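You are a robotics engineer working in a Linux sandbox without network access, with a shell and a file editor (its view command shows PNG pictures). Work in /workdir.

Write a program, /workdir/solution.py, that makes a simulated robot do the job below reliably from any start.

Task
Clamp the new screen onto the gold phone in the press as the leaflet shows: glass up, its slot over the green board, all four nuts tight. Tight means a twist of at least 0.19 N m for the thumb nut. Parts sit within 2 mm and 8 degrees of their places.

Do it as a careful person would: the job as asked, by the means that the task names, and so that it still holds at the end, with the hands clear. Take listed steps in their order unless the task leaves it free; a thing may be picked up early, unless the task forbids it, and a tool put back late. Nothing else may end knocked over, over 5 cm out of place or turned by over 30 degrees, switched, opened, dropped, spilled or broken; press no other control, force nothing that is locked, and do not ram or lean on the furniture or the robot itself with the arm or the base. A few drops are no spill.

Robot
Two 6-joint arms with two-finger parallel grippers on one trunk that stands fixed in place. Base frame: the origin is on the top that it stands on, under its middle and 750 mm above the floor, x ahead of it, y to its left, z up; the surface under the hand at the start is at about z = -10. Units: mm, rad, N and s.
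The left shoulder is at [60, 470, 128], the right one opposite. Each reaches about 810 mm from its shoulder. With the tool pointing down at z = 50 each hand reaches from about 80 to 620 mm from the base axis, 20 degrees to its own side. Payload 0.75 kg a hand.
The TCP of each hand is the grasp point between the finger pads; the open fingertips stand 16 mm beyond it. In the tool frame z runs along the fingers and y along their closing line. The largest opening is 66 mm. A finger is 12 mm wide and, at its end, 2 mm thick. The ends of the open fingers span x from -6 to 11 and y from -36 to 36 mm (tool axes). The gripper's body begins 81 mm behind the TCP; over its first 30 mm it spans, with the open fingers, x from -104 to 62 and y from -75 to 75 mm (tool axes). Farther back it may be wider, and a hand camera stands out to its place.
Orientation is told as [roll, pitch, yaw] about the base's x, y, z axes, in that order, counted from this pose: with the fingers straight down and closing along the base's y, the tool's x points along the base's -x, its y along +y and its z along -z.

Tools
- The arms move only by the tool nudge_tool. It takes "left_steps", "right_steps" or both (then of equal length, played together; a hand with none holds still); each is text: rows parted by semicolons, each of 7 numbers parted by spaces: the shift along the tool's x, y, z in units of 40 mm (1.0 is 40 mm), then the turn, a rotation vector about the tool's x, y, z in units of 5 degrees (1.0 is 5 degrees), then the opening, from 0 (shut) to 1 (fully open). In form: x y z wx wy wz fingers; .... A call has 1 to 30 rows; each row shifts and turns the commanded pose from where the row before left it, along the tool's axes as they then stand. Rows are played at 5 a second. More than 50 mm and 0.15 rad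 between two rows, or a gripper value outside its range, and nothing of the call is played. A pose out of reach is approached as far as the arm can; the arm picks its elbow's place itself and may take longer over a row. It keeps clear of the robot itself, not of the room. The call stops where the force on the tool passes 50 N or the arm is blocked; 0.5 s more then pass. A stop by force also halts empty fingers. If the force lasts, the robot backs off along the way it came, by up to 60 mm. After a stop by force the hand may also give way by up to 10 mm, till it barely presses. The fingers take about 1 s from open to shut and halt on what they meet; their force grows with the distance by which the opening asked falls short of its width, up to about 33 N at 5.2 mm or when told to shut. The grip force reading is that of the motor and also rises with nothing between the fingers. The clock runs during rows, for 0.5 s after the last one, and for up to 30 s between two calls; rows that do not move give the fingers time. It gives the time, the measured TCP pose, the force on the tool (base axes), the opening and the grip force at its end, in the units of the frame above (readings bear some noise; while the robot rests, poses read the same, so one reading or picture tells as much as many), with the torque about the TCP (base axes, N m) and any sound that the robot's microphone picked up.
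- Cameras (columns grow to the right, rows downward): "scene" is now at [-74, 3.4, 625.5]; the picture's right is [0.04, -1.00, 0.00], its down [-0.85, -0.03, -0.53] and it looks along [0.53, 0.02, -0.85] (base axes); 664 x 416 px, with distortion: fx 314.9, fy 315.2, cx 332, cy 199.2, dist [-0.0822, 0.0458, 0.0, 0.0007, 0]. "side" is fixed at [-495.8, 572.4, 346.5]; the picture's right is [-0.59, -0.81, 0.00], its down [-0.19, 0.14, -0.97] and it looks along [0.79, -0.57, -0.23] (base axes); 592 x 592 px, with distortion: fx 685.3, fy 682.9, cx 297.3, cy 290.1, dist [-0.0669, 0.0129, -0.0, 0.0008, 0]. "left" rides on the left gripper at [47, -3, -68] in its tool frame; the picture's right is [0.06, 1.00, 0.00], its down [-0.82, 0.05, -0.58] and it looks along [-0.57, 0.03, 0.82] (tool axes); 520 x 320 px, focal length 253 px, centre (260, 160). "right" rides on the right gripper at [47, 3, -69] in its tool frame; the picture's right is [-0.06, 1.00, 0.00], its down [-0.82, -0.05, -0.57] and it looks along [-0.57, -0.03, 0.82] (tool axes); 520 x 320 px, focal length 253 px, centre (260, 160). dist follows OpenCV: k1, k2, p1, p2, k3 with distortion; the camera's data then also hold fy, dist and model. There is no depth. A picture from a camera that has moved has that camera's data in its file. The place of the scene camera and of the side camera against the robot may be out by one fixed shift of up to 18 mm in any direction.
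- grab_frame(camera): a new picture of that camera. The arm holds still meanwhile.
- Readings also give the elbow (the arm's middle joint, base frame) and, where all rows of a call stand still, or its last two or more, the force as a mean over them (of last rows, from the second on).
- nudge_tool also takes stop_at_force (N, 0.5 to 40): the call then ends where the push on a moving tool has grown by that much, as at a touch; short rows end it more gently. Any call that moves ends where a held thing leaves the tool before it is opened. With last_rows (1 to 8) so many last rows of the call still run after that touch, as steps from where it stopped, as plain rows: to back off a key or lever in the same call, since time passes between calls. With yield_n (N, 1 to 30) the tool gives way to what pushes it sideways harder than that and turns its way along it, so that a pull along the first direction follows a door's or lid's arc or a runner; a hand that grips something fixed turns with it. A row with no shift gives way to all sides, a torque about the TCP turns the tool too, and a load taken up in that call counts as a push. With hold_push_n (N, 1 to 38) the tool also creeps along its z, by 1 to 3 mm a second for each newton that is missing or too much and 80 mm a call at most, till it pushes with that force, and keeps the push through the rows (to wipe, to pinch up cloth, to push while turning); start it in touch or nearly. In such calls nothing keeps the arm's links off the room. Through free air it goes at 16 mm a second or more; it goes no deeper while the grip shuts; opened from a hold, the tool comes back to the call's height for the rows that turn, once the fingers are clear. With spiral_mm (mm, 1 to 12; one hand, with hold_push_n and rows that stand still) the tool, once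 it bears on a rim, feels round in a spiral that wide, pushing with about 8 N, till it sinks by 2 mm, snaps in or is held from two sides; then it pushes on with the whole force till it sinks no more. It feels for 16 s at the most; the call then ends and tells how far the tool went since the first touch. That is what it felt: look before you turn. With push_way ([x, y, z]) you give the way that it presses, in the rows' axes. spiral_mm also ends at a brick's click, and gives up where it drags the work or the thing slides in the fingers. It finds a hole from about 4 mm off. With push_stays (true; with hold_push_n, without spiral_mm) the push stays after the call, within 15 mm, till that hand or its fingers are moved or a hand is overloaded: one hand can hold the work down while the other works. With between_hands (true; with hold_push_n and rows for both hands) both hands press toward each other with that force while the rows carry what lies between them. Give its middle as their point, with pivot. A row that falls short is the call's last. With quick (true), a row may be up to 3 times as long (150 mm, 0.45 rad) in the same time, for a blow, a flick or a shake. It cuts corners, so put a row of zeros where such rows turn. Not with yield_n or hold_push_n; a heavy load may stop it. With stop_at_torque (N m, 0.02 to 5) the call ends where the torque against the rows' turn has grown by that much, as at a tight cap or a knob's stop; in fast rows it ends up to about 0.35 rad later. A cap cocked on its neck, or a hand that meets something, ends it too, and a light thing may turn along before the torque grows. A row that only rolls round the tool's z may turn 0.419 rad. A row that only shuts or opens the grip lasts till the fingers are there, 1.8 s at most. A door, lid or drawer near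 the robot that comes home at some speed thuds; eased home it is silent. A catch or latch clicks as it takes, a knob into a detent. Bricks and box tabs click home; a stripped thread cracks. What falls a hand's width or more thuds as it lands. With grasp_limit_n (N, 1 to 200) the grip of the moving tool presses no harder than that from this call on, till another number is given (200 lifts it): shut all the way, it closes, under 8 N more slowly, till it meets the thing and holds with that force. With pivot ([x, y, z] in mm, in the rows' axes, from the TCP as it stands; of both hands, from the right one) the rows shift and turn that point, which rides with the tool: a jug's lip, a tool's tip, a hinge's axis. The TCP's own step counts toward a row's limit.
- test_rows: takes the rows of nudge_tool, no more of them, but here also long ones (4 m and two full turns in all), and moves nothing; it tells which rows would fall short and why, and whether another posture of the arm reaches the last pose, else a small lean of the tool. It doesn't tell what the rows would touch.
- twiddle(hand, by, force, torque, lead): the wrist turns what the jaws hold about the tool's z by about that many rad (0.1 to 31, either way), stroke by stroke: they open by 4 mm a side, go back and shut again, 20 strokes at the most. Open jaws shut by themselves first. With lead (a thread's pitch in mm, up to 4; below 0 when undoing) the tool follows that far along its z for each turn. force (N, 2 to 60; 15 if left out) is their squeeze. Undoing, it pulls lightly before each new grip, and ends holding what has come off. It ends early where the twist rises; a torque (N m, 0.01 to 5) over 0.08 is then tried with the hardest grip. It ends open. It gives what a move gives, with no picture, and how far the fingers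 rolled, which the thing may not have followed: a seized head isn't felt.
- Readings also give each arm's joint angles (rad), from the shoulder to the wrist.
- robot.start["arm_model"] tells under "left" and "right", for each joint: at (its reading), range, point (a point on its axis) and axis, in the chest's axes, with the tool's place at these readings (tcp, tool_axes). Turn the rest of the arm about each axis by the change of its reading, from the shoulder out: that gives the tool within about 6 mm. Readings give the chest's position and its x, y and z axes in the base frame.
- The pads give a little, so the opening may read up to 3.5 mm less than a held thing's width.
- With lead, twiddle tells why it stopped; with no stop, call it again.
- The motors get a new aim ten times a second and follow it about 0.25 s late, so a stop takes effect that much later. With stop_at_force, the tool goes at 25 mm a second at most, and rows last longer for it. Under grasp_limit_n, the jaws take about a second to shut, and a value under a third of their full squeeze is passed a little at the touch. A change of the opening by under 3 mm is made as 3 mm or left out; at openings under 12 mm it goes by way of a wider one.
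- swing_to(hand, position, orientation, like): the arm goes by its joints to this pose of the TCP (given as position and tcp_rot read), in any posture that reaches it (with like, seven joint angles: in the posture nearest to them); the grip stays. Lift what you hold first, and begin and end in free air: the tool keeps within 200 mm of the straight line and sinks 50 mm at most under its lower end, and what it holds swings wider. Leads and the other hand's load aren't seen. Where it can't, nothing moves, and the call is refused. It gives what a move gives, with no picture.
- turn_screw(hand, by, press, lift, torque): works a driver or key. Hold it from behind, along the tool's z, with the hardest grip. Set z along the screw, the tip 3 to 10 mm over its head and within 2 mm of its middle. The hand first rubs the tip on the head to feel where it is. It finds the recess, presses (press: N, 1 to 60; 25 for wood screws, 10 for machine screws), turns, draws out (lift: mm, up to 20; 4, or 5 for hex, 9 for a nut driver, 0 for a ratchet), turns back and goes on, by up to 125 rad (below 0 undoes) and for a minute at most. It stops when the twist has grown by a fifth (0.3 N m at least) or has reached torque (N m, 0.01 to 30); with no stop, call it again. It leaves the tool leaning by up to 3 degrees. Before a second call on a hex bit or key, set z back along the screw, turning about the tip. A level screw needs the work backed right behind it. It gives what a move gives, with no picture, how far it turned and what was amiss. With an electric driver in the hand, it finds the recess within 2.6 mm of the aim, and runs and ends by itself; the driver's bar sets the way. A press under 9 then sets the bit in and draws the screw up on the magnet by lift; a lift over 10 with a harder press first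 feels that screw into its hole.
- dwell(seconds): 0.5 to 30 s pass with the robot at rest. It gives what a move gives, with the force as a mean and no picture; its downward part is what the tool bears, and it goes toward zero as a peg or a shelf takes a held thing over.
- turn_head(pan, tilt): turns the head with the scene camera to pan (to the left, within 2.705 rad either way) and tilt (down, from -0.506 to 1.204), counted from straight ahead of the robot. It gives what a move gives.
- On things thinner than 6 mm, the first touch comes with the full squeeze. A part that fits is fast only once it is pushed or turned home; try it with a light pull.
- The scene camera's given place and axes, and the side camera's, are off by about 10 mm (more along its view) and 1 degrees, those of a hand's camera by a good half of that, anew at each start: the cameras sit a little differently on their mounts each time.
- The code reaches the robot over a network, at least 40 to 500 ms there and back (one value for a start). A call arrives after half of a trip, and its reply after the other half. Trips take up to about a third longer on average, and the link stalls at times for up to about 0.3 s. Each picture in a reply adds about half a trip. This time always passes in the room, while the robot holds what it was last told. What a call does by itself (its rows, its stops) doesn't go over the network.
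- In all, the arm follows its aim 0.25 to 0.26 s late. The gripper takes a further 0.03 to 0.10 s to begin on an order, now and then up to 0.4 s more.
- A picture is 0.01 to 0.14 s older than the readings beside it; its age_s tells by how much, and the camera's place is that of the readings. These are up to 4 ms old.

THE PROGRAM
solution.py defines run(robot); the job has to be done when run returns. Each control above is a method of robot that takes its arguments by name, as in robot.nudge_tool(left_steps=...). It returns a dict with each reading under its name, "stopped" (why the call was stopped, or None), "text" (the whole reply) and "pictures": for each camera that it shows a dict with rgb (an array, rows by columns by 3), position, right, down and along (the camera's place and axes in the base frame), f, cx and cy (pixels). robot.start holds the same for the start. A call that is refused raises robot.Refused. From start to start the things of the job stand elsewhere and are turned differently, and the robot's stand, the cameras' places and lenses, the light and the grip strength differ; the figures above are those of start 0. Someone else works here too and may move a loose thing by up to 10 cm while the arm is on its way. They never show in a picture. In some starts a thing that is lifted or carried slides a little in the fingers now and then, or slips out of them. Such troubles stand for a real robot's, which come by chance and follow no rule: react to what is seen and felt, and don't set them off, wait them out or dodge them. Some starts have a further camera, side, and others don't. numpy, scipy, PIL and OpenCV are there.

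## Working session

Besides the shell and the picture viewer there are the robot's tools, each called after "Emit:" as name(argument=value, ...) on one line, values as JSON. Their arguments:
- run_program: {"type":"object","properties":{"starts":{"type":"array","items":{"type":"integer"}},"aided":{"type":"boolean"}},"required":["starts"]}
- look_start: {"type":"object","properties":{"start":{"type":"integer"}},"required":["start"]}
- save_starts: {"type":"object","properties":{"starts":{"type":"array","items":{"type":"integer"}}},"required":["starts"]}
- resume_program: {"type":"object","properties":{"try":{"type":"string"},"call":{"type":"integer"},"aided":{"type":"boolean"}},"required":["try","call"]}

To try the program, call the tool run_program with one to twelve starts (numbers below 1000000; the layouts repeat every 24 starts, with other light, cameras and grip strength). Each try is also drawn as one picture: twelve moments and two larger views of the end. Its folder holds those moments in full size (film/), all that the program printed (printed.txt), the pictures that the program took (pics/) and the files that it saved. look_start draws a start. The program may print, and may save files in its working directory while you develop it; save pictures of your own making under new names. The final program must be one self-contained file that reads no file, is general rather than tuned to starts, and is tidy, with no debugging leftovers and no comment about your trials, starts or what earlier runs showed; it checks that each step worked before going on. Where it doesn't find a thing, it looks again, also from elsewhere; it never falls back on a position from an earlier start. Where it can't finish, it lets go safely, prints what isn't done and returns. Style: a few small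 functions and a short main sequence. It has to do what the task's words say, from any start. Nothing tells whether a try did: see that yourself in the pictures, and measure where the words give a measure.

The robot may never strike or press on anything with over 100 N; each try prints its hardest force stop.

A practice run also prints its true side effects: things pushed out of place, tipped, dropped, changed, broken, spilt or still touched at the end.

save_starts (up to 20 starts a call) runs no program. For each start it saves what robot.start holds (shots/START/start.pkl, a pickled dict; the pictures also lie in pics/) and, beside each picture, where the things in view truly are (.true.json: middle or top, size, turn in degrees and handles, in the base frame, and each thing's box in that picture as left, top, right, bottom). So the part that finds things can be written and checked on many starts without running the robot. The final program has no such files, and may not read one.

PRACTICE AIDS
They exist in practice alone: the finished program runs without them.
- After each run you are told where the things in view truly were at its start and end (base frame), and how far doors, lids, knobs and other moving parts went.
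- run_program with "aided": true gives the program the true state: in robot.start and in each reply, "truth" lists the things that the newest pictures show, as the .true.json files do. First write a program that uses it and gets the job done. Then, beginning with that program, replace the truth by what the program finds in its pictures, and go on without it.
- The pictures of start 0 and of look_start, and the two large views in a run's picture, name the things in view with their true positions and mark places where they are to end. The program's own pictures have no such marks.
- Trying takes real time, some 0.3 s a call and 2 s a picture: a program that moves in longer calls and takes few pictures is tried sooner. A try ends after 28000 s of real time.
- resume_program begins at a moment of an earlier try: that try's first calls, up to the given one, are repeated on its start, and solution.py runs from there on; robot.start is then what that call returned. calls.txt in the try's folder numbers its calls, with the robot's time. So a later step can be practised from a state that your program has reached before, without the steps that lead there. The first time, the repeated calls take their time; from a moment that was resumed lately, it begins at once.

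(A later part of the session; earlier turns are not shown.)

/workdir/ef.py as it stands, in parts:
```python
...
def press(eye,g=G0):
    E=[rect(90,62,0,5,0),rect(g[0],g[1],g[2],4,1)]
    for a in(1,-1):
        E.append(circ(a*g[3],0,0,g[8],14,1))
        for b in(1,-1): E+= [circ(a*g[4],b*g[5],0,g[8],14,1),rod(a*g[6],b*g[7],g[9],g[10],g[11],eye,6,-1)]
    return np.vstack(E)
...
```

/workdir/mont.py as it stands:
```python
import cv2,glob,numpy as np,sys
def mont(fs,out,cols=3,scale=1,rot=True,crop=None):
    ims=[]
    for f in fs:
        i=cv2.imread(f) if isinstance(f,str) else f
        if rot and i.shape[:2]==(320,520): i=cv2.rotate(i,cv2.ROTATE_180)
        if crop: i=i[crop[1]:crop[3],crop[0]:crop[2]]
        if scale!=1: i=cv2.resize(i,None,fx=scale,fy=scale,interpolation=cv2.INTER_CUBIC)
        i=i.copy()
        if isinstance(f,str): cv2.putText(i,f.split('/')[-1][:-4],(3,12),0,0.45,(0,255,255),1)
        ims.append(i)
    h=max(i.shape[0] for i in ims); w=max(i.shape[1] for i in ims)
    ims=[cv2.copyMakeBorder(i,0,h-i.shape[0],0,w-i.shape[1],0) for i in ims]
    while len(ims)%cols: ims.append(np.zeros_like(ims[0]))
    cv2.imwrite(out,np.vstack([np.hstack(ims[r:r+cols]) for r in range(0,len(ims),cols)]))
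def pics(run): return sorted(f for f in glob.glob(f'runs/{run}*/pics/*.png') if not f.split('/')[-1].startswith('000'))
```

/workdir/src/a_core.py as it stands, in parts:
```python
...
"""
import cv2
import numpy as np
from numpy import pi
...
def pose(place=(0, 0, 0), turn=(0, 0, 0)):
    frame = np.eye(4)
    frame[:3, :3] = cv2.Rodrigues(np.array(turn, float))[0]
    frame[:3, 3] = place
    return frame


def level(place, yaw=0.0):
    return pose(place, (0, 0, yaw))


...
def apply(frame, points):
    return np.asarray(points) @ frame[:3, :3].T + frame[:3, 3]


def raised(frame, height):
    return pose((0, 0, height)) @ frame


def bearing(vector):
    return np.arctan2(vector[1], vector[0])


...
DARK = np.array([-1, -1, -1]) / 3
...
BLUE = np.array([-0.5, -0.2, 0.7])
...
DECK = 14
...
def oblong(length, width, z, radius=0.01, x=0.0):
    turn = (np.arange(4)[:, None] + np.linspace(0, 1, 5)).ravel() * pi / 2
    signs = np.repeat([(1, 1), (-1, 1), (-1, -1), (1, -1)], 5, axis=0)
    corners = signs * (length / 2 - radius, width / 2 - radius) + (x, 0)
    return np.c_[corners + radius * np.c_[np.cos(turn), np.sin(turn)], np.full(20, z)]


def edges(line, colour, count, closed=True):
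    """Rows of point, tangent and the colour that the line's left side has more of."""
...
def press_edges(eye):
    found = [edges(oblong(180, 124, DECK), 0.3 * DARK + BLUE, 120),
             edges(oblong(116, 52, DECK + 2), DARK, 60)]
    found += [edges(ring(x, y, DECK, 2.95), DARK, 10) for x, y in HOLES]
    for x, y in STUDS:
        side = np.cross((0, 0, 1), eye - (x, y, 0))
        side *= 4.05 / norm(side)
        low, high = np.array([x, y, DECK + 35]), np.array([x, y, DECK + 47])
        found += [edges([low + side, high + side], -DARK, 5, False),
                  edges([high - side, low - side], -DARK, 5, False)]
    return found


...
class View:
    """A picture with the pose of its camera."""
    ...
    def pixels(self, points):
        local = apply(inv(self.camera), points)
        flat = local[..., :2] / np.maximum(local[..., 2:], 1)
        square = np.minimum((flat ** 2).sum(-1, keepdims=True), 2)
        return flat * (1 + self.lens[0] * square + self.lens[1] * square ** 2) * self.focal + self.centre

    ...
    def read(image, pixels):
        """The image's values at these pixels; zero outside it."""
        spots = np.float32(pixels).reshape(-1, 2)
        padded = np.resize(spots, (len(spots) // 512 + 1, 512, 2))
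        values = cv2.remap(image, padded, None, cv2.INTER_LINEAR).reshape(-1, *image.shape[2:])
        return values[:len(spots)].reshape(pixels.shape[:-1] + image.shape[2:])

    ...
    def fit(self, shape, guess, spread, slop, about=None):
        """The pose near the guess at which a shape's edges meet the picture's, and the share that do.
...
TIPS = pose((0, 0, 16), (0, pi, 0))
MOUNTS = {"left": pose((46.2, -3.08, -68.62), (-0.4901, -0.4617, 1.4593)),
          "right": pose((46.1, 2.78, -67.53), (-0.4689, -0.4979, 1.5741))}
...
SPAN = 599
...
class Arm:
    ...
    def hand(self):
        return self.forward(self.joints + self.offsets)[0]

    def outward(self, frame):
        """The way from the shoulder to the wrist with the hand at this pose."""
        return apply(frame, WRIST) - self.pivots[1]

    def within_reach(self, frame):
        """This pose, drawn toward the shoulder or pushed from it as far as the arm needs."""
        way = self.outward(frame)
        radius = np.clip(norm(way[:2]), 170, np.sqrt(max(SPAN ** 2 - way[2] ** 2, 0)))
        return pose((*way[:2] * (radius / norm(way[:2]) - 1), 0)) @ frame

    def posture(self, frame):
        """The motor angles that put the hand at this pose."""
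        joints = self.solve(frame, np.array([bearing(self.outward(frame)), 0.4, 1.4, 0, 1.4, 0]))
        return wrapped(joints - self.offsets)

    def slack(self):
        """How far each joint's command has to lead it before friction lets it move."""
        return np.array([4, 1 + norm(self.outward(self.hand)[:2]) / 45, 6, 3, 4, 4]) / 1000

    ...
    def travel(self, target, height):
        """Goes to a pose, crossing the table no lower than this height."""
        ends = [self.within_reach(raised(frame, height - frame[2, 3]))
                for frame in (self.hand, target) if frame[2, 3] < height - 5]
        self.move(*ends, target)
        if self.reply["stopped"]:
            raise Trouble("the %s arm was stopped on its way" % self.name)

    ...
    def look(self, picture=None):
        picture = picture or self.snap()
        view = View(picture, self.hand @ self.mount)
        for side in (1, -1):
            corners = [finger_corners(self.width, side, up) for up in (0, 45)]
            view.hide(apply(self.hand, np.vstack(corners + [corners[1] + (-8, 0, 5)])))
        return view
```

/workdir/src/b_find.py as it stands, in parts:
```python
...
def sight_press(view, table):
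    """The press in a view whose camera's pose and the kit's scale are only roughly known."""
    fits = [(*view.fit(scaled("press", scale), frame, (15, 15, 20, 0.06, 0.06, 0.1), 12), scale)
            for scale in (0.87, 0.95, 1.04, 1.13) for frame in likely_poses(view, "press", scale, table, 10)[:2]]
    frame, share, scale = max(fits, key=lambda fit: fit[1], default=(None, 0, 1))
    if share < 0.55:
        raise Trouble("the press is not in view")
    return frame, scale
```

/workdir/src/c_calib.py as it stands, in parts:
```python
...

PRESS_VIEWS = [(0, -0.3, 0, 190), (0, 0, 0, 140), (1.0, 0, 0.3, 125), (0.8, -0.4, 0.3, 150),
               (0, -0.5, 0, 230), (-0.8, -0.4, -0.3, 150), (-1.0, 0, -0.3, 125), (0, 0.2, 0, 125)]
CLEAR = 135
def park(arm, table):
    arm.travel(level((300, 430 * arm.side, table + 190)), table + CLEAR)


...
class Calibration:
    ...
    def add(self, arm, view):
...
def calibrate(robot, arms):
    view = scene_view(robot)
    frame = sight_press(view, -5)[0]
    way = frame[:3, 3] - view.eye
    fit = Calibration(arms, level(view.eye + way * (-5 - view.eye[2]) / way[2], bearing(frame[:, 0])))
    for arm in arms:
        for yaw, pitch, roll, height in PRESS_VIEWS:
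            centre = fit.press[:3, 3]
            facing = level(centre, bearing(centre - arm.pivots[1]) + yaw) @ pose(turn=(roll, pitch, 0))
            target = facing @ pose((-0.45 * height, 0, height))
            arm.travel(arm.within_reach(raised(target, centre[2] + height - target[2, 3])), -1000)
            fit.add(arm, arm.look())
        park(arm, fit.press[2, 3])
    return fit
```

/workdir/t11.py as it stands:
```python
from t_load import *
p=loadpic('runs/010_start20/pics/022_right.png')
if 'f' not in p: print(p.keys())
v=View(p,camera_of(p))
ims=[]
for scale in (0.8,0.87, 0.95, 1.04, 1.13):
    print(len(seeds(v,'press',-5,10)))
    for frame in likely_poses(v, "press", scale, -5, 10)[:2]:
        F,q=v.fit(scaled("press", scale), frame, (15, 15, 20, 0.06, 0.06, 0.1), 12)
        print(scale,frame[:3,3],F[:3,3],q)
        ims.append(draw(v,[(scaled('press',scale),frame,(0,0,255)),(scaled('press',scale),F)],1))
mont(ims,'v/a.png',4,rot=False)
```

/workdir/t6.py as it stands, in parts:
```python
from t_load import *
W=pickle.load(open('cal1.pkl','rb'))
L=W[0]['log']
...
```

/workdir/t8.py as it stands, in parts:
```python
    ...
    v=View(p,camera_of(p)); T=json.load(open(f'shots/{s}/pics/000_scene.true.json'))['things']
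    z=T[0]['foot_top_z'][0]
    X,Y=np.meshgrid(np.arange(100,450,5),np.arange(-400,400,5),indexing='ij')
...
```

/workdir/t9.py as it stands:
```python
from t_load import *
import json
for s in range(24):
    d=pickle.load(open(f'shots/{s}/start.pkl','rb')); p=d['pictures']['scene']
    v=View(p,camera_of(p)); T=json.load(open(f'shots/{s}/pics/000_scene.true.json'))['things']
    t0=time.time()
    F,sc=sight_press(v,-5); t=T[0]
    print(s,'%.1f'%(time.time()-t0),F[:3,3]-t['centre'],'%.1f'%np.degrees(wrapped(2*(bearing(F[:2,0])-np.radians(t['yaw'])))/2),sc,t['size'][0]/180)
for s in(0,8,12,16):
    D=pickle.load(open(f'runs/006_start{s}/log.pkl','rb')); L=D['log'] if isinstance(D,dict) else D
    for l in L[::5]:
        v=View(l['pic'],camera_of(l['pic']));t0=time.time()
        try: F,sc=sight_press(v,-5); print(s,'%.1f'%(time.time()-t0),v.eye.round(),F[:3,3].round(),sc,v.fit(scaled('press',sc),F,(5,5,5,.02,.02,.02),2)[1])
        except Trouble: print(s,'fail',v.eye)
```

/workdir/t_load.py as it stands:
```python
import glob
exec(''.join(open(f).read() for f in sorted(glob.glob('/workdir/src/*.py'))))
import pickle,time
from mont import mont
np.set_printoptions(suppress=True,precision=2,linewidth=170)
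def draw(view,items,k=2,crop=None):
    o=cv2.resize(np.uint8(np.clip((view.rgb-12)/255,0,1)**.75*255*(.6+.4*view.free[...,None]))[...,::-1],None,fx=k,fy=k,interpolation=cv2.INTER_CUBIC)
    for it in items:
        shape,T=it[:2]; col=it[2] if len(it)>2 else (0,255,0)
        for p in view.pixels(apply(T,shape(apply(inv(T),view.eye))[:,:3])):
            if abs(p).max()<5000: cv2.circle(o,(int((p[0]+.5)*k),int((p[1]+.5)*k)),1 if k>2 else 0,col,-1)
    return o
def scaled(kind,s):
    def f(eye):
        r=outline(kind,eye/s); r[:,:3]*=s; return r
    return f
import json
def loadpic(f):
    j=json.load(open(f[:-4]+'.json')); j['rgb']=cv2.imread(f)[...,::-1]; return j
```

View /workdir/v/a.png

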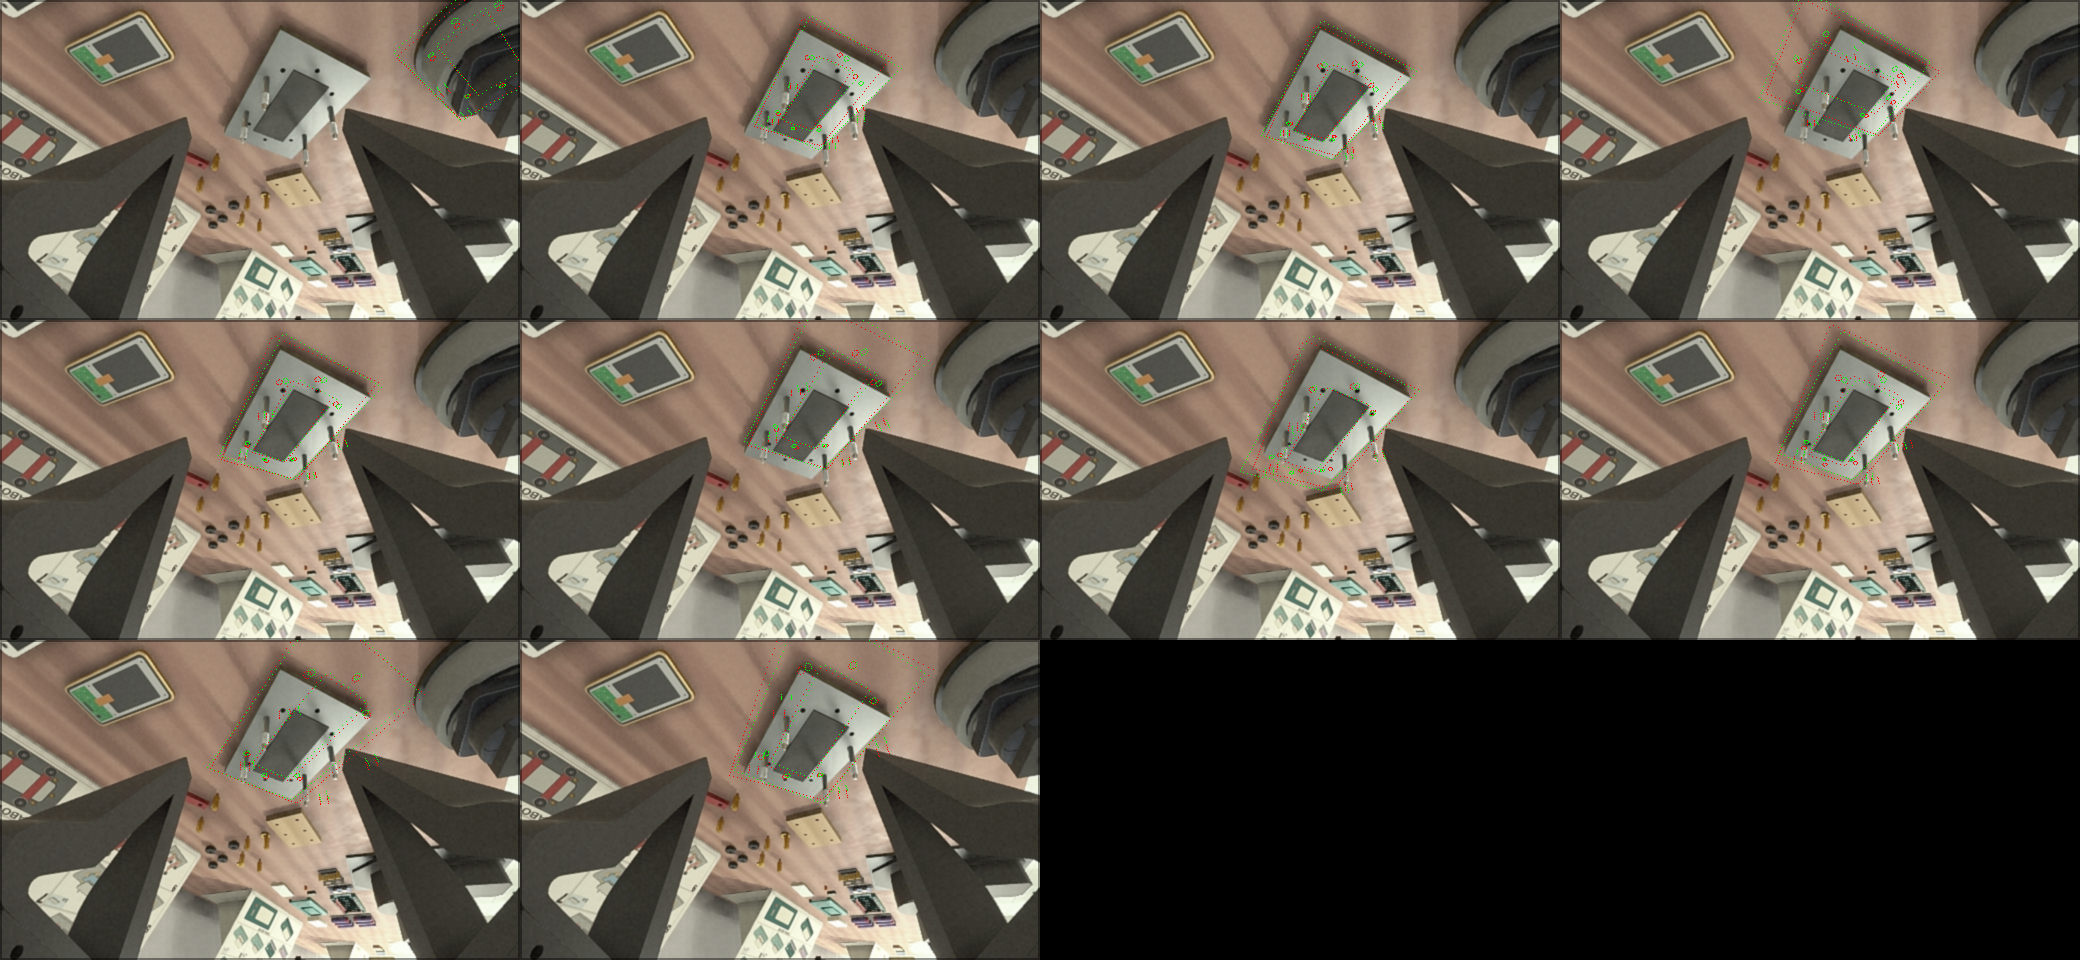

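```bash
cd /workdir && python - <<'E'
s=open('/workdir/src/a_core.py').read()
s=s.replace('''    found = [edges(oblong(180, 124, DECK), 0.3 * DARK + BLUE, 120),
             edges(oblong(116, 52, DECK + 2), DARK, 60)]
''','''    rim = edges(oblong(180, 124, DECK), BLUE, 120)
    rim[np.cross(eye - rim[:, :3], rim[:, 3:6])[:, 2] > 0, 6:] -= 0.7 * DARK
    found = [rim, edges(oblong(116, 52, DECK + 2), DARK, 60)]
''')
s=s.replace('''    def slack(self):''','''    def reaches(self, frame):
        """Whether the arm can hold this pose clear of its joints' limits and of a straight wrist."""
        if norm(self.outward(frame)) > SPAN + 2 or norm(self.outward(frame)[:2]) < 120:
            return False
        try:
            joints = self.posture(frame)
        except Trouble:
            return False
        inside = (self.limits[:, 0] + 0.07 < joints) & (joints < self.limits[:, 1] - 0.07)
        return inside.all() and joints[2] > 0.3 and abs(joints[3]) < 1.7 and joints[4] > 0.4

    def slack(self):''')
open('/workdir/src/a_core.py','w').write(s)
s=open('/workdir/src/b_find.py').read()
s=s.replace('(0.87, 0.95, 1.04, 1.13)','(0.8, 0.88, 0.96, 1.05, 1.15)')
open('/workdir/src/b_find.py','w').write(s)
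s=open('/workdir/src/c_calib.py').read()
s=s.replace('''            arm.travel(arm.within_reach(raised(target, centre[2] + height - target[2, 3])), -1000)
            fit.add(arm, arm.look())
''','''            target = arm.within_reach(raised(target, centre[2] + height - target[2, 3]))
            if arm.reaches(target):
                arm.travel(target, centre[2])
                fit.add(arm, arm.look())
''')
s=s.replace('''PRESS_VIEWS = [(0, -0.3, 0, 190), (0, 0, 0, 140), (1.0, 0, 0.3, 125), (0.8, -0.4, 0.3, 150),
               (0, -0.5, 0, 230), (-0.8, -0.4, -0.3, 150), (-1.0, 0, -0.3, 125), (0, 0.2, 0, 125)]''',
'''PRESS_VIEWS = [(0, 0, 0, 185), (0, -0.2, 0, 140), (1.0, 0, 0.3, 125), (0.8, -0.35, 0.3, 150),
               (0, -0.3, 0, 230), (-0.8, -0.35, -0.3, 150), (-1.0, 0, -0.3, 125), (0, 0.2, 0, 125)]''')
open('/workdir/src/c_calib.py','w').write(s)
E
python - <<'E'
import numpy as np
# facing test: edge on +x side runs +y (anticlockwise); eye at +x must be facing
print(np.cross([100,0,100],[0,1,0])[2])
E
python t11.py; python t9.py | awk 'NR>24{print $NF}' | sort -n | head -5 | tr '\n' ' '; ./mk x_cal.py
```

```text
100
1885
0.8 [180.  10.  -5.] [178.14  -2.71  18.28] 0.9428571428571428
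0.8 [190.  20.  -5.] [178.15  -2.67  18.24] 0.9428571428571428
1885
0.87 [180.  10.  -5.] [181.13  13.21  -1.6 ] 0.9464285714285714
0.87 [150. -10.  -5.] [148.48 -17.92  -0.52] 0.34210526315789475
1885
0.95 [190.  20.  -5.] [184.54  31.33 -24.21] 0.9464285714285714
0.95 [180.  10.  -5.] [184.54  31.33 -24.22] 0.9464285714285714
1885
1.04 [170.  10.  -5.] [185.07  44.09 -43.6 ] 0.6178571428571429
1.04 [190.  20.  -5.] [188.38  51.71 -49.66] 0.9464285714285714
1885
1.13 [160.   0.  -5.] [160.62  -3.76  -5.59] 0.2490566037735849
1.13 [170. -10.  -5.] [170.74  -8.53 -11.79] 0.29615384615384616
0.7454545454545455 0.75 0.7571428571428571 0.7678571428571429 0.7769784172661871 602 solution.py
```

Emit:
run_program(starts=[1,20,14,2,7,17], aided=true)

```text
start 1: the program crashed; ended at 64 s after 39 calls; force stops 0; side effects: none; picture: runs/011_start1/film.png
truly, at the start (base frame, mm): press base middle [211.0, -217.0, 37.0], turned 5.0 degrees; brass peg middle [361.0, 48.0, 25.0], turned 147.0 degrees; brass peg middle [370.0, -60.0, 19.0], turned -156.0 degrees; brass peg middle [335.0, -33.0, 19.0], turned -43.0 degrees; brass peg middle [406.0, -243.0, 19.0], turned 1.0 degrees; brass peg middle [349.0, -206.0, 19.0], turned -97.0 degrees; brass peg middle [297.0, 102.0, 19.0], turned 158.0 degrees; gold phone middle [317.0, -345.0, 4.0], turned -14.0 degrees; new screen middle [339.0, -448.0, 12.0], turned 0.0 degrees; blue rubber pad middle [177.0, -592.0, 3.0], turned 63.0 degrees; pressure plate middle [518.0, -446.0, 5.0], turned 12.0 degrees; red clamp bar middle [462.0, -122.0, 5.0], turned -149.0 degrees; red clamp bar middle [468.0, -323.0, 5.0], turned 32.0 degrees; yellow washer middle [461.0, 6.0, 3.0], turned -158.0 degrees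; yellow washer middle [144.0, 42.0, 3.0], turned -31.0 degrees; yellow washer middle [368.0, 46.0, 3.0], turned -106.0 degrees
truly, at the end (base frame, mm): press base middle [211.0, -217.0, 37.0], turned 5.0 degrees; brass peg middle [361.0, 48.0, 25.0], turned 147.0 degrees; brass peg middle [370.0, -60.0, 19.0], turned -156.0 degrees; brass peg middle [335.0, -33.0, 19.0], turned -43.0 degrees; brass peg middle [406.0, -243.0, 19.0], turned 1.0 degrees; brass peg middle [349.0, -206.0, 19.0], turned -97.0 degrees; brass peg middle [297.0, 102.0, 19.0], turned 158.0 degrees; gold phone middle [317.0, -345.0, 4.0], turned -14.0 degrees; new screen middle [339.0, -448.0, 12.0], turned 0.0 degrees; blue rubber pad middle [177.0, -592.0, 3.0], turned 63.0 degrees; pressure plate middle [518.0, -446.0, 5.0], turned 12.0 degrees; red clamp bar middle [462.0, -122.0, 5.0], turned -149.0 degrees; red clamp bar middle [468.0, -323.0, 5.0], turned 32.0 degrees; yellow washer middle [461.0, 6.0, 3.0], turned -158.0 degrees; yellow washer middle [144.0, 42.0, 3.0], turned -31.0 degrees; yellow washer middle [368.0, 46.0, 3.0], turned -106.0 degrees
right [-2.93  5.69  2.95  0.23  0.26 -0.29]
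left [-4.77  2.01  4.32  0.02  0.04  0.16]
Traceback (most recent call last):
  File "solution.py", line 587, in run
    fit=calibrate(robot,arms)
  File "solution.py", line 575, in calibrate
    fit.add(arm, arm.look())
    ~~~~~~~^^^^^^^^^^^^^^^^^
  File "solution.py", line 542, in add
    frame, scale = sight_press(view, self.press[2, 3])
                   ~~~~~~~~~~~^^^^^^^^^^^^^^^^^^^^^^^^
  File "solution.py", line 483, in sight_press
    raise Trouble("the press is not in view")
<run_path>.Trouble: the press is not in view

start 20: the program ran to its end; ended at 156 s after 83 calls; force stops 0; side effects: none; picture: runs/011_start20/film.png
truly, at the start (base frame, mm): press base middle [201.0, 17.0, 26.0], turned -137.0 degrees; brass peg middle [341.0, 81.0, 9.0], turned -144.0 degrees; brass peg middle [347.0, 223.0, 9.0], turned 166.0 degrees; brass peg middle [387.0, 284.0, 9.0], turned 50.0 degrees; brass peg middle [363.0, 333.0, 9.0], turned -51.0 degrees; brass peg middle [303.0, 219.0, 15.0], turned -46.0 degrees; brass peg middle [404.0, 134.0, 9.0], turned 110.0 degrees; gold phone middle [357.0, -115.0, -4.0], turned 0.0 degrees; new screen middle [371.0, -209.0, 5.0], turned 0.0 degrees; blue rubber pad middle [190.0, -222.0, -5.0], turned -14.0 degrees; pressure plate middle [582.0, -293.0, -3.0], turned 34.0 degrees; red clamp bar middle [401.0, 51.0, -3.0], turned -150.0 degrees; red clamp bar middle [302.0, -324.0, -3.0], turned -89.0 degrees; yellow washer middle [84.0, 161.0, -5.0], turned 43.0 degrees; yellow washer middle [310.0, 225.0, -5.0], turned 85.0 degrees; yellow washer middle [420.0, 343.0, -5.0], turned 86.0 degrees
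truly, at the end (base frame, mm): press base middle [201.0, 17.0, 26.0], turned -137.0 degrees; brass peg middle [341.0, 81.0, 9.0], turned -144.0 degrees; brass peg middle [347.0, 223.0, 9.0], turned 166.0 degrees; brass peg middle [387.0, 284.0, 9.0], turned 50.0 degrees; brass peg middle [363.0, 333.0, 9.0], turned -51.0 degrees; brass peg middle [303.0, 219.0, 15.0], turned -46.0 degrees; brass peg middle [404.0, 134.0, 9.0], turned 110.0 degrees; gold phone middle [357.0, -115.0, -4.0], turned 0.0 degrees; new screen middle [371.0, -209.0, 5.0], turned 0.0 degrees; blue rubber pad middle [190.0, -222.0, -5.0], turned -14.0 degrees; pressure plate middle [582.0, -293.0, -3.0], turned 34.0 degrees; red clamp bar middle [401.0, 51.0, -3.0], turned -150.0 degrees; red clamp bar middle [302.0, -324.0, -3.0], turned -89.0 degrees; yellow washer middle [84.0, 161.0, -5.0], turned 43.0 degrees; yellow washer middle [310.0, 225.0, -5.0], turned 85.0 degrees; yellow washer middle [420.0, 343.0, -5.0], turned 86.0 degrees
right [-6.96 -2.13 14.32 -0.16 -0.03  0.04]
left [ 0.94  1.16  5.15  0.16  0.02 -0.15]
rms [0.22 0.2  0.3  0.14 0.1  0.06] max [0.39 0.45 0.83 0.28 0.22 0.16]
[199.52  15.59  -7.89] 43.08479255995629 0.9329 65.94345355033875
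[[ 1.67  0.32 -0.33 -4.15  0.02  3.3   0.06 -0.24  0.42 -0.04  0.01  0.03]
 [-0.43  0.18 -0.    1.12  0.66 -5.28 -0.07  0.35 -0.27 -0.04 -0.08  0.02]]
94.16931533813477

start 14: the program ran to its end; ended at 134 s after 81 calls; force stops 0; side effects: none; picture: runs/011_start14/film.png
truly, at the start (base frame, mm): press base middle [280.0, -117.0, 33.0], turned -79.0 degrees; brass peg middle [365.0, 169.0, 16.0], turned -159.0 degrees; brass peg middle [203.0, 231.0, 16.0], turned 48.0 degrees; brass peg middle [250.0, 13.0, 10.0], turned 133.0 degrees; brass peg middle [270.0, 242.0, 16.0], turned 108.0 degrees; brass peg middle [430.0, 171.0, 16.0], turned -155.0 degrees; brass peg middle [408.0, -69.0, 16.0], turned -165.0 degrees; gold phone middle [290.0, -273.0, 3.0], turned 17.0 degrees; new screen middle [298.0, -374.0, 12.0], turned 7.0 degrees; blue rubber pad middle [238.0, -487.0, 2.0], turned 100.0 degrees; pressure plate middle [449.0, -396.0, 4.0], turned 80.0 degrees; red clamp bar middle [392.0, -251.0, 4.0], turned -178.0 degrees; red clamp bar middle [434.0, -181.0, 4.0], turned 9.0 degrees; yellow washer middle [247.0, 10.0, 2.0], turned 72.0 degrees; yellow washer middle [162.0, -104.0, 2.0], turned 69.0 degrees; yellow washer middle [155.0, -44.0, 2.0], turned 143.0 degrees
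truly, at the end (base frame, mm): press base middle [280.0, -117.0, 33.0], turned -79.0 degrees; brass peg middle [365.0, 169.0, 16.0], turned -159.0 degrees; brass peg middle [203.0, 231.0, 16.0], turned 48.0 degrees; brass peg middle [250.0, 13.0, 10.0], turned 133.0 degrees; brass peg middle [270.0, 242.0, 16.0], turned 108.0 degrees; brass peg middle [430.0, 171.0, 16.0], turned -155.0 degrees; brass peg middle [408.0, -69.0, 16.0], turned -165.0 degrees; gold phone middle [290.0, -273.0, 3.0], turned 17.0 degrees; new screen middle [298.0, -374.0, 12.0], turned 7.0 degrees; blue rubber pad middle [238.0, -487.0, 2.0], turned 100.0 degrees; pressure plate middle [449.0, -396.0, 4.0], turned 80.0 degrees; red clamp bar middle [392.0, -251.0, 4.0], turned -178.0 degrees; red clamp bar middle [434.0, -181.0, 4.0], turned 9.0 degrees; yellow washer middle [247.0, 10.0, 2.0], turned 72.0 degrees; yellow washer middle [162.0, -104.0, 2.0], turned 69.0 degrees; yellow washer middle [155.0, -44.0, 2.0], turned 143.0 degrees
right [ 2.79 -2.83 -3.11  0.08 -0.07 -0.12]
left [ 1.64 -0.28  3.03 -0.01 -0.16 -0.01]
rms [0.2  0.23 0.36 0.17 0.09 0.05] max [0.47 0.54 1.04 0.4  0.16 0.09]
[ 278.97 -118.5    -0.49] 100.94741546986197 0.9594 57.892672061920166
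[[ 1.46  0.45 -0.61 -3.61  0.49  5.15  0.17 -0.24 -0.11 -0.11  0.12  0.11]
 [-0.45 -0.03 -0.52  1.18  1.43 -2.07  0.26  0.06 -0.09 -0.08 -0.26 -0.21]]
84.1750500202179

start 2: the program ran to its end; ended at 165 s after 83 calls; force stops 0; side effects: none; picture: runs/011_start2/film.png
truly, at the start (base frame, mm): press base middle [179.0, 31.0, 33.0], turned -174.0 degrees; brass peg middle [473.0, 37.0, 16.0], turned -177.0 degrees; brass peg middle [62.0, 61.0, 16.0], turned -87.0 degrees; brass peg middle [171.0, 261.0, 16.0], turned 62.0 degrees; brass peg middle [289.0, 133.0, 16.0], turned -94.0 degrees; brass peg middle [458.0, 306.0, 16.0], turned -29.0 degrees; brass peg middle [230.0, 308.0, 16.0], turned -116.0 degrees; gold phone middle [179.0, -127.0, 3.0], turned -179.0 degrees; new screen middle [236.0, -243.0, 11.0], turned 3.0 degrees; blue rubber pad middle [203.0, -380.0, 2.0], turned -55.0 degrees; pressure plate middle [497.0, -313.0, 4.0], turned -105.0 degrees; red clamp bar middle [349.0, -154.0, 4.0], turned -172.0 degrees; red clamp bar middle [468.0, -119.0, 4.0], turned -176.0 degrees; yellow washer middle [72.0, 326.0, 2.0], turned -62.0 degrees; yellow washer middle [317.0, 349.0, 2.0], turned 48.0 degrees; yellow washer middle [344.0, 164.0, 2.0], turned 92.0 degrees
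truly, at the end (base frame, mm): press base middle [179.0, 31.0, 33.0], turned -174.0 degrees; brass peg middle [473.0, 37.0, 16.0], turned -177.0 degrees; brass peg middle [62.0, 61.0, 16.0], turned -87.0 degrees; brass peg middle [171.0, 261.0, 16.0], turned 62.0 degrees; brass peg middle [289.0, 133.0, 16.0], turned -94.0 degrees; brass peg middle [458.0, 306.0, 16.0], turned -29.0 degrees; brass peg middle [230.0, 308.0, 16.0], turned -116.0 degrees; gold phone middle [179.0, -127.0, 3.0], turned -179.0 degrees; new screen middle [236.0, -243.0, 11.0], turned 3.0 degrees; blue rubber pad middle [203.0, -380.0, 2.0], turned -55.0 degrees; pressure plate middle [497.0, -313.0, 4.0], turned -105.0 degrees; red clamp bar middle [349.0, -154.0, 4.0], turned -172.0 degrees; red clamp bar middle [468.0, -119.0, 4.0], turned -176.0 degrees; yellow washer middle [72.0, 326.0, 2.0], turned -62.0 degrees; yellow washer middle [317.0, 349.0, 2.0], turned 48.0 degrees; yellow washer middle [344.0, 164.0, 2.0], turned 92.0 degrees
right [ 1.01  6.27  1.71 -0.14  0.08  0.04]
left [ 2.13 -0.86  5.83 -0.1   0.03  0.25]
rms [0.13 0.18 0.27 0.17 0.12 0.06] max [0.28 0.35 0.43 0.42 0.23 0.1 ]
[175.2   33.03  -1.85] 5.77308316759944 0.9318 65.92526912689209
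[[-1.21 -0.15  0.35  3.45  1.04  1.13 -0.33 -0.45  0.11 -0.03 -0.11  0.01]
 [-0.11 -0.13  0.09 -0.83  1.83 -0.45  0.51 -0.17  0.08  0.03 -0.16 -0.21]]
95.76461005210876

start 7: the program ran to its end; ended at 131 s after 81 calls; force stops 0; side effects: none; picture: runs/011_start7/film.png
truly, at the start (base frame, mm): press base middle [275.0, -86.0, 37.0], turned -98.0 degrees; brass peg middle [132.0, -196.0, 18.0], turned 50.0 degrees; brass peg middle [169.0, 45.0, 18.0], turned 120.0 degrees; brass peg middle [357.0, 94.0, 18.0], turned -45.0 degrees; brass peg middle [400.0, 111.0, 18.0], turned 163.0 degrees; brass peg middle [142.0, 114.0, 18.0], turned 112.0 degrees; brass peg middle [354.0, -223.0, 18.0], turned 138.0 degrees; gold phone middle [40.0, -139.0, 4.0], turned -83.0 degrees; new screen middle [206.0, -330.0, 12.0], turned 6.0 degrees; blue rubber pad middle [248.0, -496.0, 3.0], turned 109.0 degrees; pressure plate middle [516.0, -495.0, 5.0], turned -145.0 degrees; red clamp bar middle [381.0, -95.0, 5.0], turned -6.0 degrees; red clamp bar middle [408.0, -281.0, 5.0], turned -1.0 degrees; yellow washer middle [219.0, -232.0, 3.0], turned 89.0 degrees; yellow washer middle [92.0, 190.0, 3.0], turned 60.0 degrees; yellow washer middle [289.0, 221.0, 3.0], turned -103.0 degrees
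truly, at the end (base frame, mm): press base middle [275.0, -86.0, 37.0], turned -98.0 degrees; brass peg middle [132.0, -196.0, 18.0], turned 50.0 degrees; brass peg middle [169.0, 45.0, 18.0], turned 120.0 degrees; brass peg middle [357.0, 94.0, 18.0], turned -45.0 degrees; brass peg middle [400.0, 111.0, 18.0], turned 163.0 degrees; brass peg middle [142.0, 114.0, 18.0], turned 112.0 degrees; brass peg middle [354.0, -223.0, 18.0], turned 138.0 degrees; gold phone middle [40.0, -139.0, 4.0], turned -83.0 degrees; new screen middle [206.0, -330.0, 12.0], turned 6.0 degrees; blue rubber pad middle [248.0, -496.0, 3.0], turned 109.0 degrees; pressure plate middle [516.0, -495.0, 5.0], turned -145.0 degrees; red clamp bar middle [381.0, -95.0, 5.0], turned -6.0 degrees; red clamp bar middle [408.0, -281.0, 5.0], turned -1.0 degrees; yellow washer middle [219.0, -232.0, 3.0], turned 89.0 degrees; yellow washer middle [92.0, 190.0, 3.0], turned 60.0 degrees; yellow washer middle [289.0, 221.0, 3.0], turned -103.0 degrees
right [-2.4   0.65 -1.38 -0.02  0.19 -0.21]
left [-0.7  -3.98 -4.2  -0.03  0.1   0.05]
rms [0.12 0.24 0.37 0.2  0.12 0.06] max [0.22 0.69 0.88 0.45 0.26 0.1 ]
[277.83 -85.35  -0.04] 82.50157612211453 1.0369 58.42907762527466
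[[-0.01 -0.37  0.01  0.66 -0.94  3.3  -0.53  0.24  0.24  0.24  0.    0.16]
 [-0.56 -0.17 -0.24  0.88  0.54 -1.99  0.48 -0.13 -0.01 -0.15 -0.26 -0.26]]
84.34029936790466

start 17: the program ran to its end; ended at 179 s after 83 calls; force stops 0; side effects: none; picture: runs/011_start17/film.png
truly, at the start (base frame, mm): press base middle [283.0, -45.0, 30.0], turned -92.0 degrees; brass peg middle [339.0, 108.0, 11.0], turned -125.0 degrees; brass peg middle [177.0, -16.0, 11.0], turned -6.0 degrees; brass peg middle [386.0, -13.0, 11.0], turned -120.0 degrees; brass peg middle [84.0, 130.0, 11.0], turned -56.0 degrees; brass peg middle [468.0, 16.0, 11.0], turned -67.0 degrees; brass peg middle [115.0, -45.0, 11.0], turned -115.0 degrees; gold phone middle [129.0, -214.0, -3.0], turned -60.0 degrees; new screen middle [275.0, -284.0, 4.0], turned 15.0 degrees; blue rubber pad middle [247.0, -419.0, -4.0], turned 96.0 degrees; pressure plate middle [433.0, -466.0, -2.0], turned -107.0 degrees; red clamp bar middle [452.0, -187.0, -2.0], turned -178.0 degrees; red clamp bar middle [385.0, -304.0, -2.0], turned -170.0 degrees; yellow washer middle [424.0, -63.0, -4.0], turned -21.0 degrees; yellow washer middle [71.0, 138.0, -4.0], turned -25.0 degrees; yellow washer middle [132.0, 154.0, -4.0], turned 63.0 degrees
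truly, at the end (base frame, mm): press base middle [283.0, -45.0, 30.0], turned -92.0 degrees; brass peg middle [339.0, 108.0, 11.0], turned -125.0 degrees; brass peg middle [177.0, -16.0, 11.0], turned -6.0 degrees; brass peg middle [386.0, -13.0, 11.0], turned -120.0 degrees; brass peg middle [84.0, 130.0, 11.0], turned -56.0 degrees; brass peg middle [468.0, 16.0, 11.0], turned -67.0 degrees; brass peg middle [115.0, -45.0, 11.0], turned -115.0 degrees; gold phone middle [129.0, -214.0, -3.0], turned -60.0 degrees; new screen middle [275.0, -284.0, 4.0], turned 15.0 degrees; blue rubber pad middle [247.0, -419.0, -4.0], turned 96.0 degrees; pressure plate middle [433.0, -466.0, -2.0], turned -107.0 degrees; red clamp bar middle [452.0, -187.0, -2.0], turned -178.0 degrees; red clamp bar middle [385.0, -304.0, -2.0], turned -170.0 degrees; yellow washer middle [424.0, -63.0, -4.0], turned -21.0 degrees; yellow washer middle [71.0, 138.0, -4.0], turned -25.0 degrees; yellow washer middle [132.0, 154.0, -4.0], turned 63.0 degrees
right [-6.11 -2.47  7.16 -0.29  0.01  0.15]
left [-4.41 -4.52  7.1   0.33 -0.09 -0.21]
rms [0.21 0.35 0.34 0.21 0.13 0.07] max [0.38 0.84 0.8  0.43 0.25 0.13]
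[292.5  -40.59  -5.78] 88.81013018694496 1.0599 67.6656277179718
[[-0.69 -0.41 -0.74  3.34 -2.12 -2.58 -1.22 -0.29  0.06 -0.02 -0.04  0.22]
 [-0.75  0.13 -0.65 -0.76  0.6  -0.19  0.53 -0.41  0.03 -0.25  0.07 -0.08]]
99.97942972183228
```

```bash
cd /workdir
python - <<'E'
from mont import *
f=pics('011_start1/')[-2:] if pics('011_start1/') else sorted(glob.glob('runs/011_start1/pics/0[3-9]*.png'))[-2:]
f=sorted(glob.glob('runs/011_start1/pics/*.png'))[-2:]
f+=sorted(glob.glob('runs/011_start14/pics/*.png'))[-15:][:10]
print(f[:2])
mont(f,'v/a.png',3,rot=False)
E
```

```text
['runs/011_start1/pics/045_left.png', 'runs/011_start1/pics/048_left.png']
```

View /workdir/v/a.png

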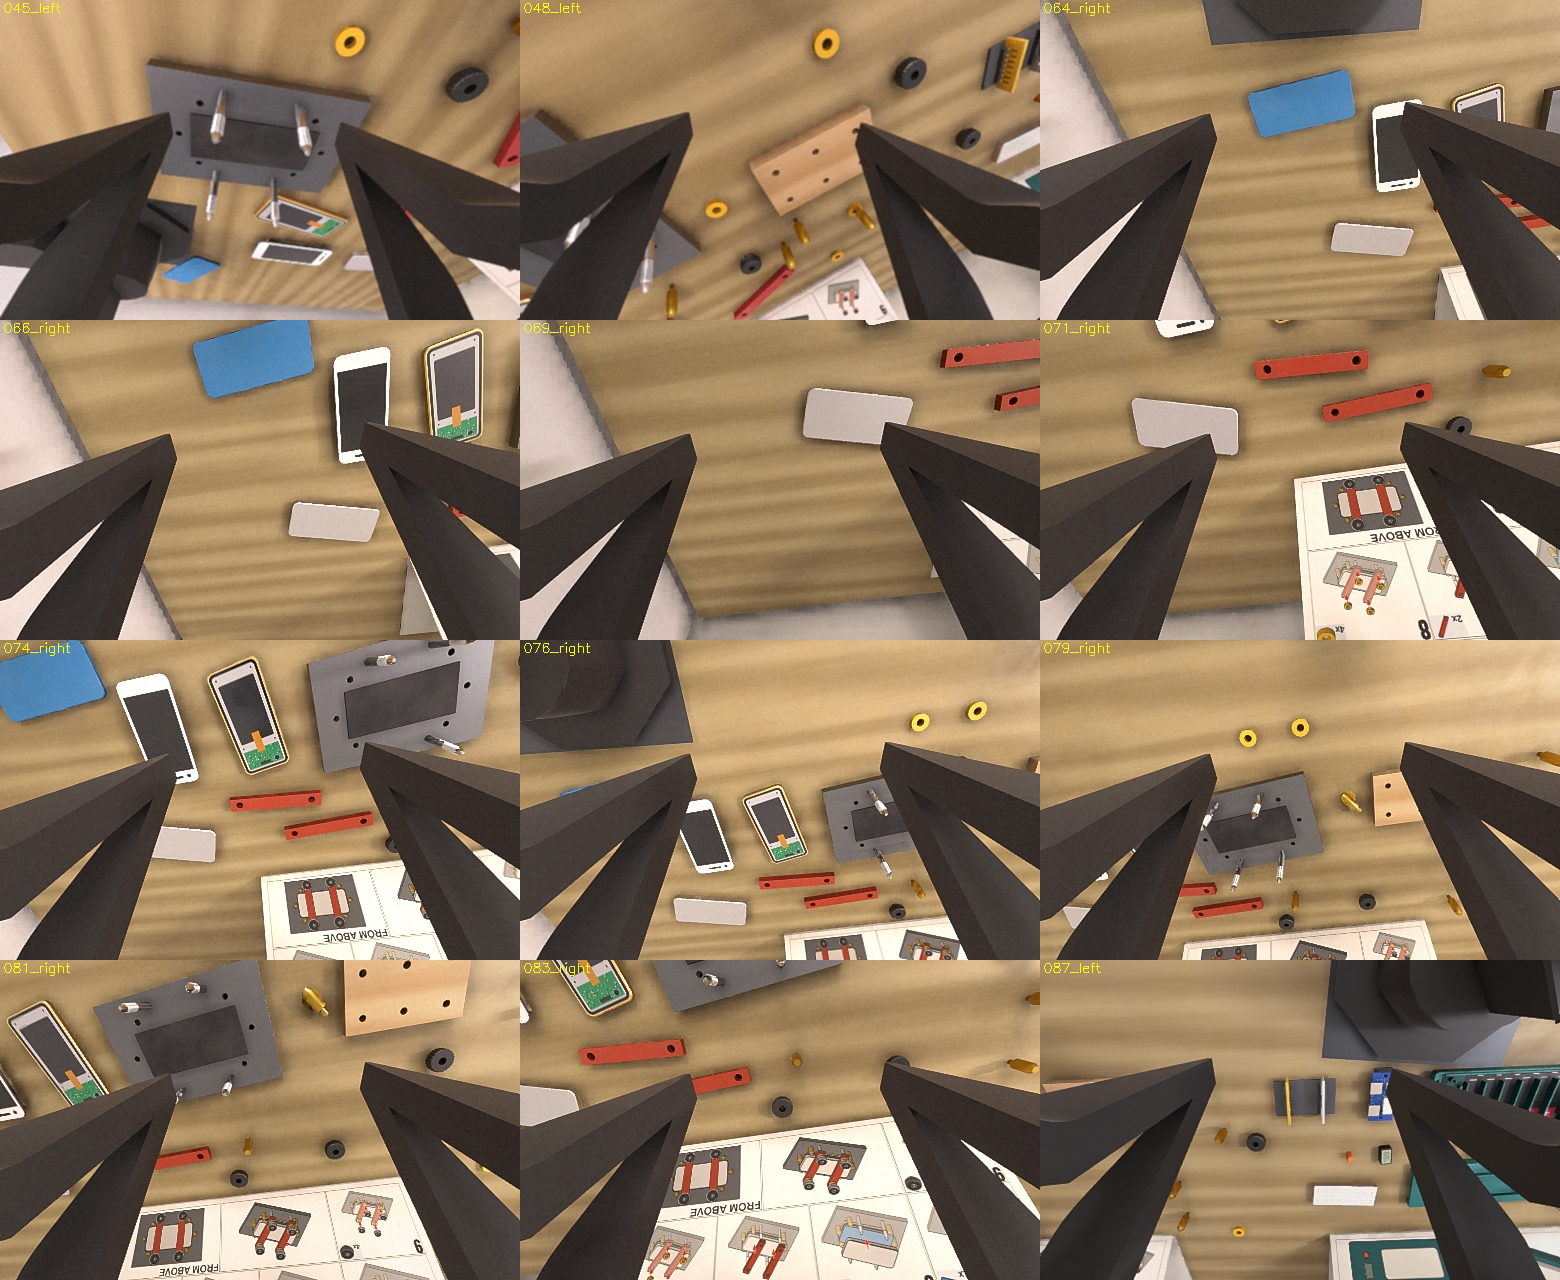

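```bash
cd /workdir && python - <<'E'
s=open('/workdir/src/a_core.py').read()
s=s.replace('''    def slack(self):''','''    def viewpoint(self, point, height, back, swing=0.0):
        """A pose that shows a point between the fingers, from about this far above and back from it."""
        place = apply(level(point, bearing(point - self.pivots[1]) + swing), (-back, 0, height))
        for _ in range(4):
            way = point - place
            pitch = 0.4 - np.arctan2(norm(way[:2]), height)
            frame = self.within_reach(level(place, bearing(way)) @ pose(turn=(0, pitch, 0)))
            place = frame[:3, 3]
        return frame

    def slack(self):''')
open('/workdir/src/a_core.py','w').write(s)
s=open('/workdir/src/c_calib.py').read()
a=s.index('PRESS_VIEWS'); b=s.index('CLEAR =')
s=s[:a]+'''PRESS_VIEWS = [(185, 80, 0), (135, 90, 0), (125, 50, 1.2), (140, 130, 0.9), (230, 170, 0),
               (140, 130, -0.9), (125, 50, -1.2), (125, 25, 0)]
'''+s[b:]
a=s.index('        for yaw, pitch, roll, height in PRESS_VIEWS'); b=s.index('        park(arm, fit.press')
s=s[:a]+'''        for height, back, swing in PRESS_VIEWS:
            target = arm.viewpoint(fit.press[:3, 3], height, back, swing)
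            if arm.reaches(target):
                arm.travel(target, -100)
                with suppress(Trouble):
                    fit.add(arm, arm.look())
'''+s[b:]
open('/workdir/src/c_calib.py','w').write(s)
s=open('/workdir/src/a_core.py').read()
s=s.replace('import cv2\n','from contextlib import suppress\n\nimport cv2\n',1)
open('/workdir/src/a_core.py','w').write(s)
E
cat > t12.py <<'E'
from t_load import *
W=pickle.load(open('cal1.pkl','rb'))
K={'brass peg':'peg','yellow washer':'washer'}
ims=[]
for st,idx in((0,(21,22,44,45,59,60)),(12,(13,32,33,49,50,53))):
    D=W[st]; s=D['truth'][0]['size'][0]/180; z0=D['truth'][0]['foot_top_z'][0]
    for i in idx:
        l=D['log'][i]; kind=K[l['tag']]; cam=np.eye(4); cam[:3,:3]=l['C']; cam[:3,3]=l['pos']
        v=View(l['pic'],cam); hand=cam@inv(inv(TIPS)@MOUNTS[l['hand']])
        t=min((t for t in D['truth'] if t['name']==l['tag']),key=lambda t:norm(np.subtract(t['centre'][:2],hand[:2,3])))
        g=level([*t['centre'][:2],z0])
        T,q=v.fit(scaled(kind,s),g,[5,5,.1,.001,.001,.001],4)
        k=6; o=cv2.resize(l['pic']['rgb'][...,::-1],None,fx=k,fy=k,interpolation=cv2.INTER_CUBIC)
        for p in v.pixels(apply(T,scaled(kind,s)(apply(inv(T),v.eye))[:,:3])): cv2.circle(o,(int((p[0]+.5)*k),int((p[1]+.5)*k)),1,(0,0,255),-1)
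        c=(v.pixels(apply(T,[0,0,18 if kind=='peg' else 3]))*k).astype(int)
        o=cv2.copyMakeBorder(o,300,300,300,300,0); ims.append(o[c[1]+300-190:c[1]+300+190,c[0]+300-150:c[0]+300+150])
mont(ims,'v/a.png',6,rot=False)
E
python t12.py
```

```text
(no output)
```

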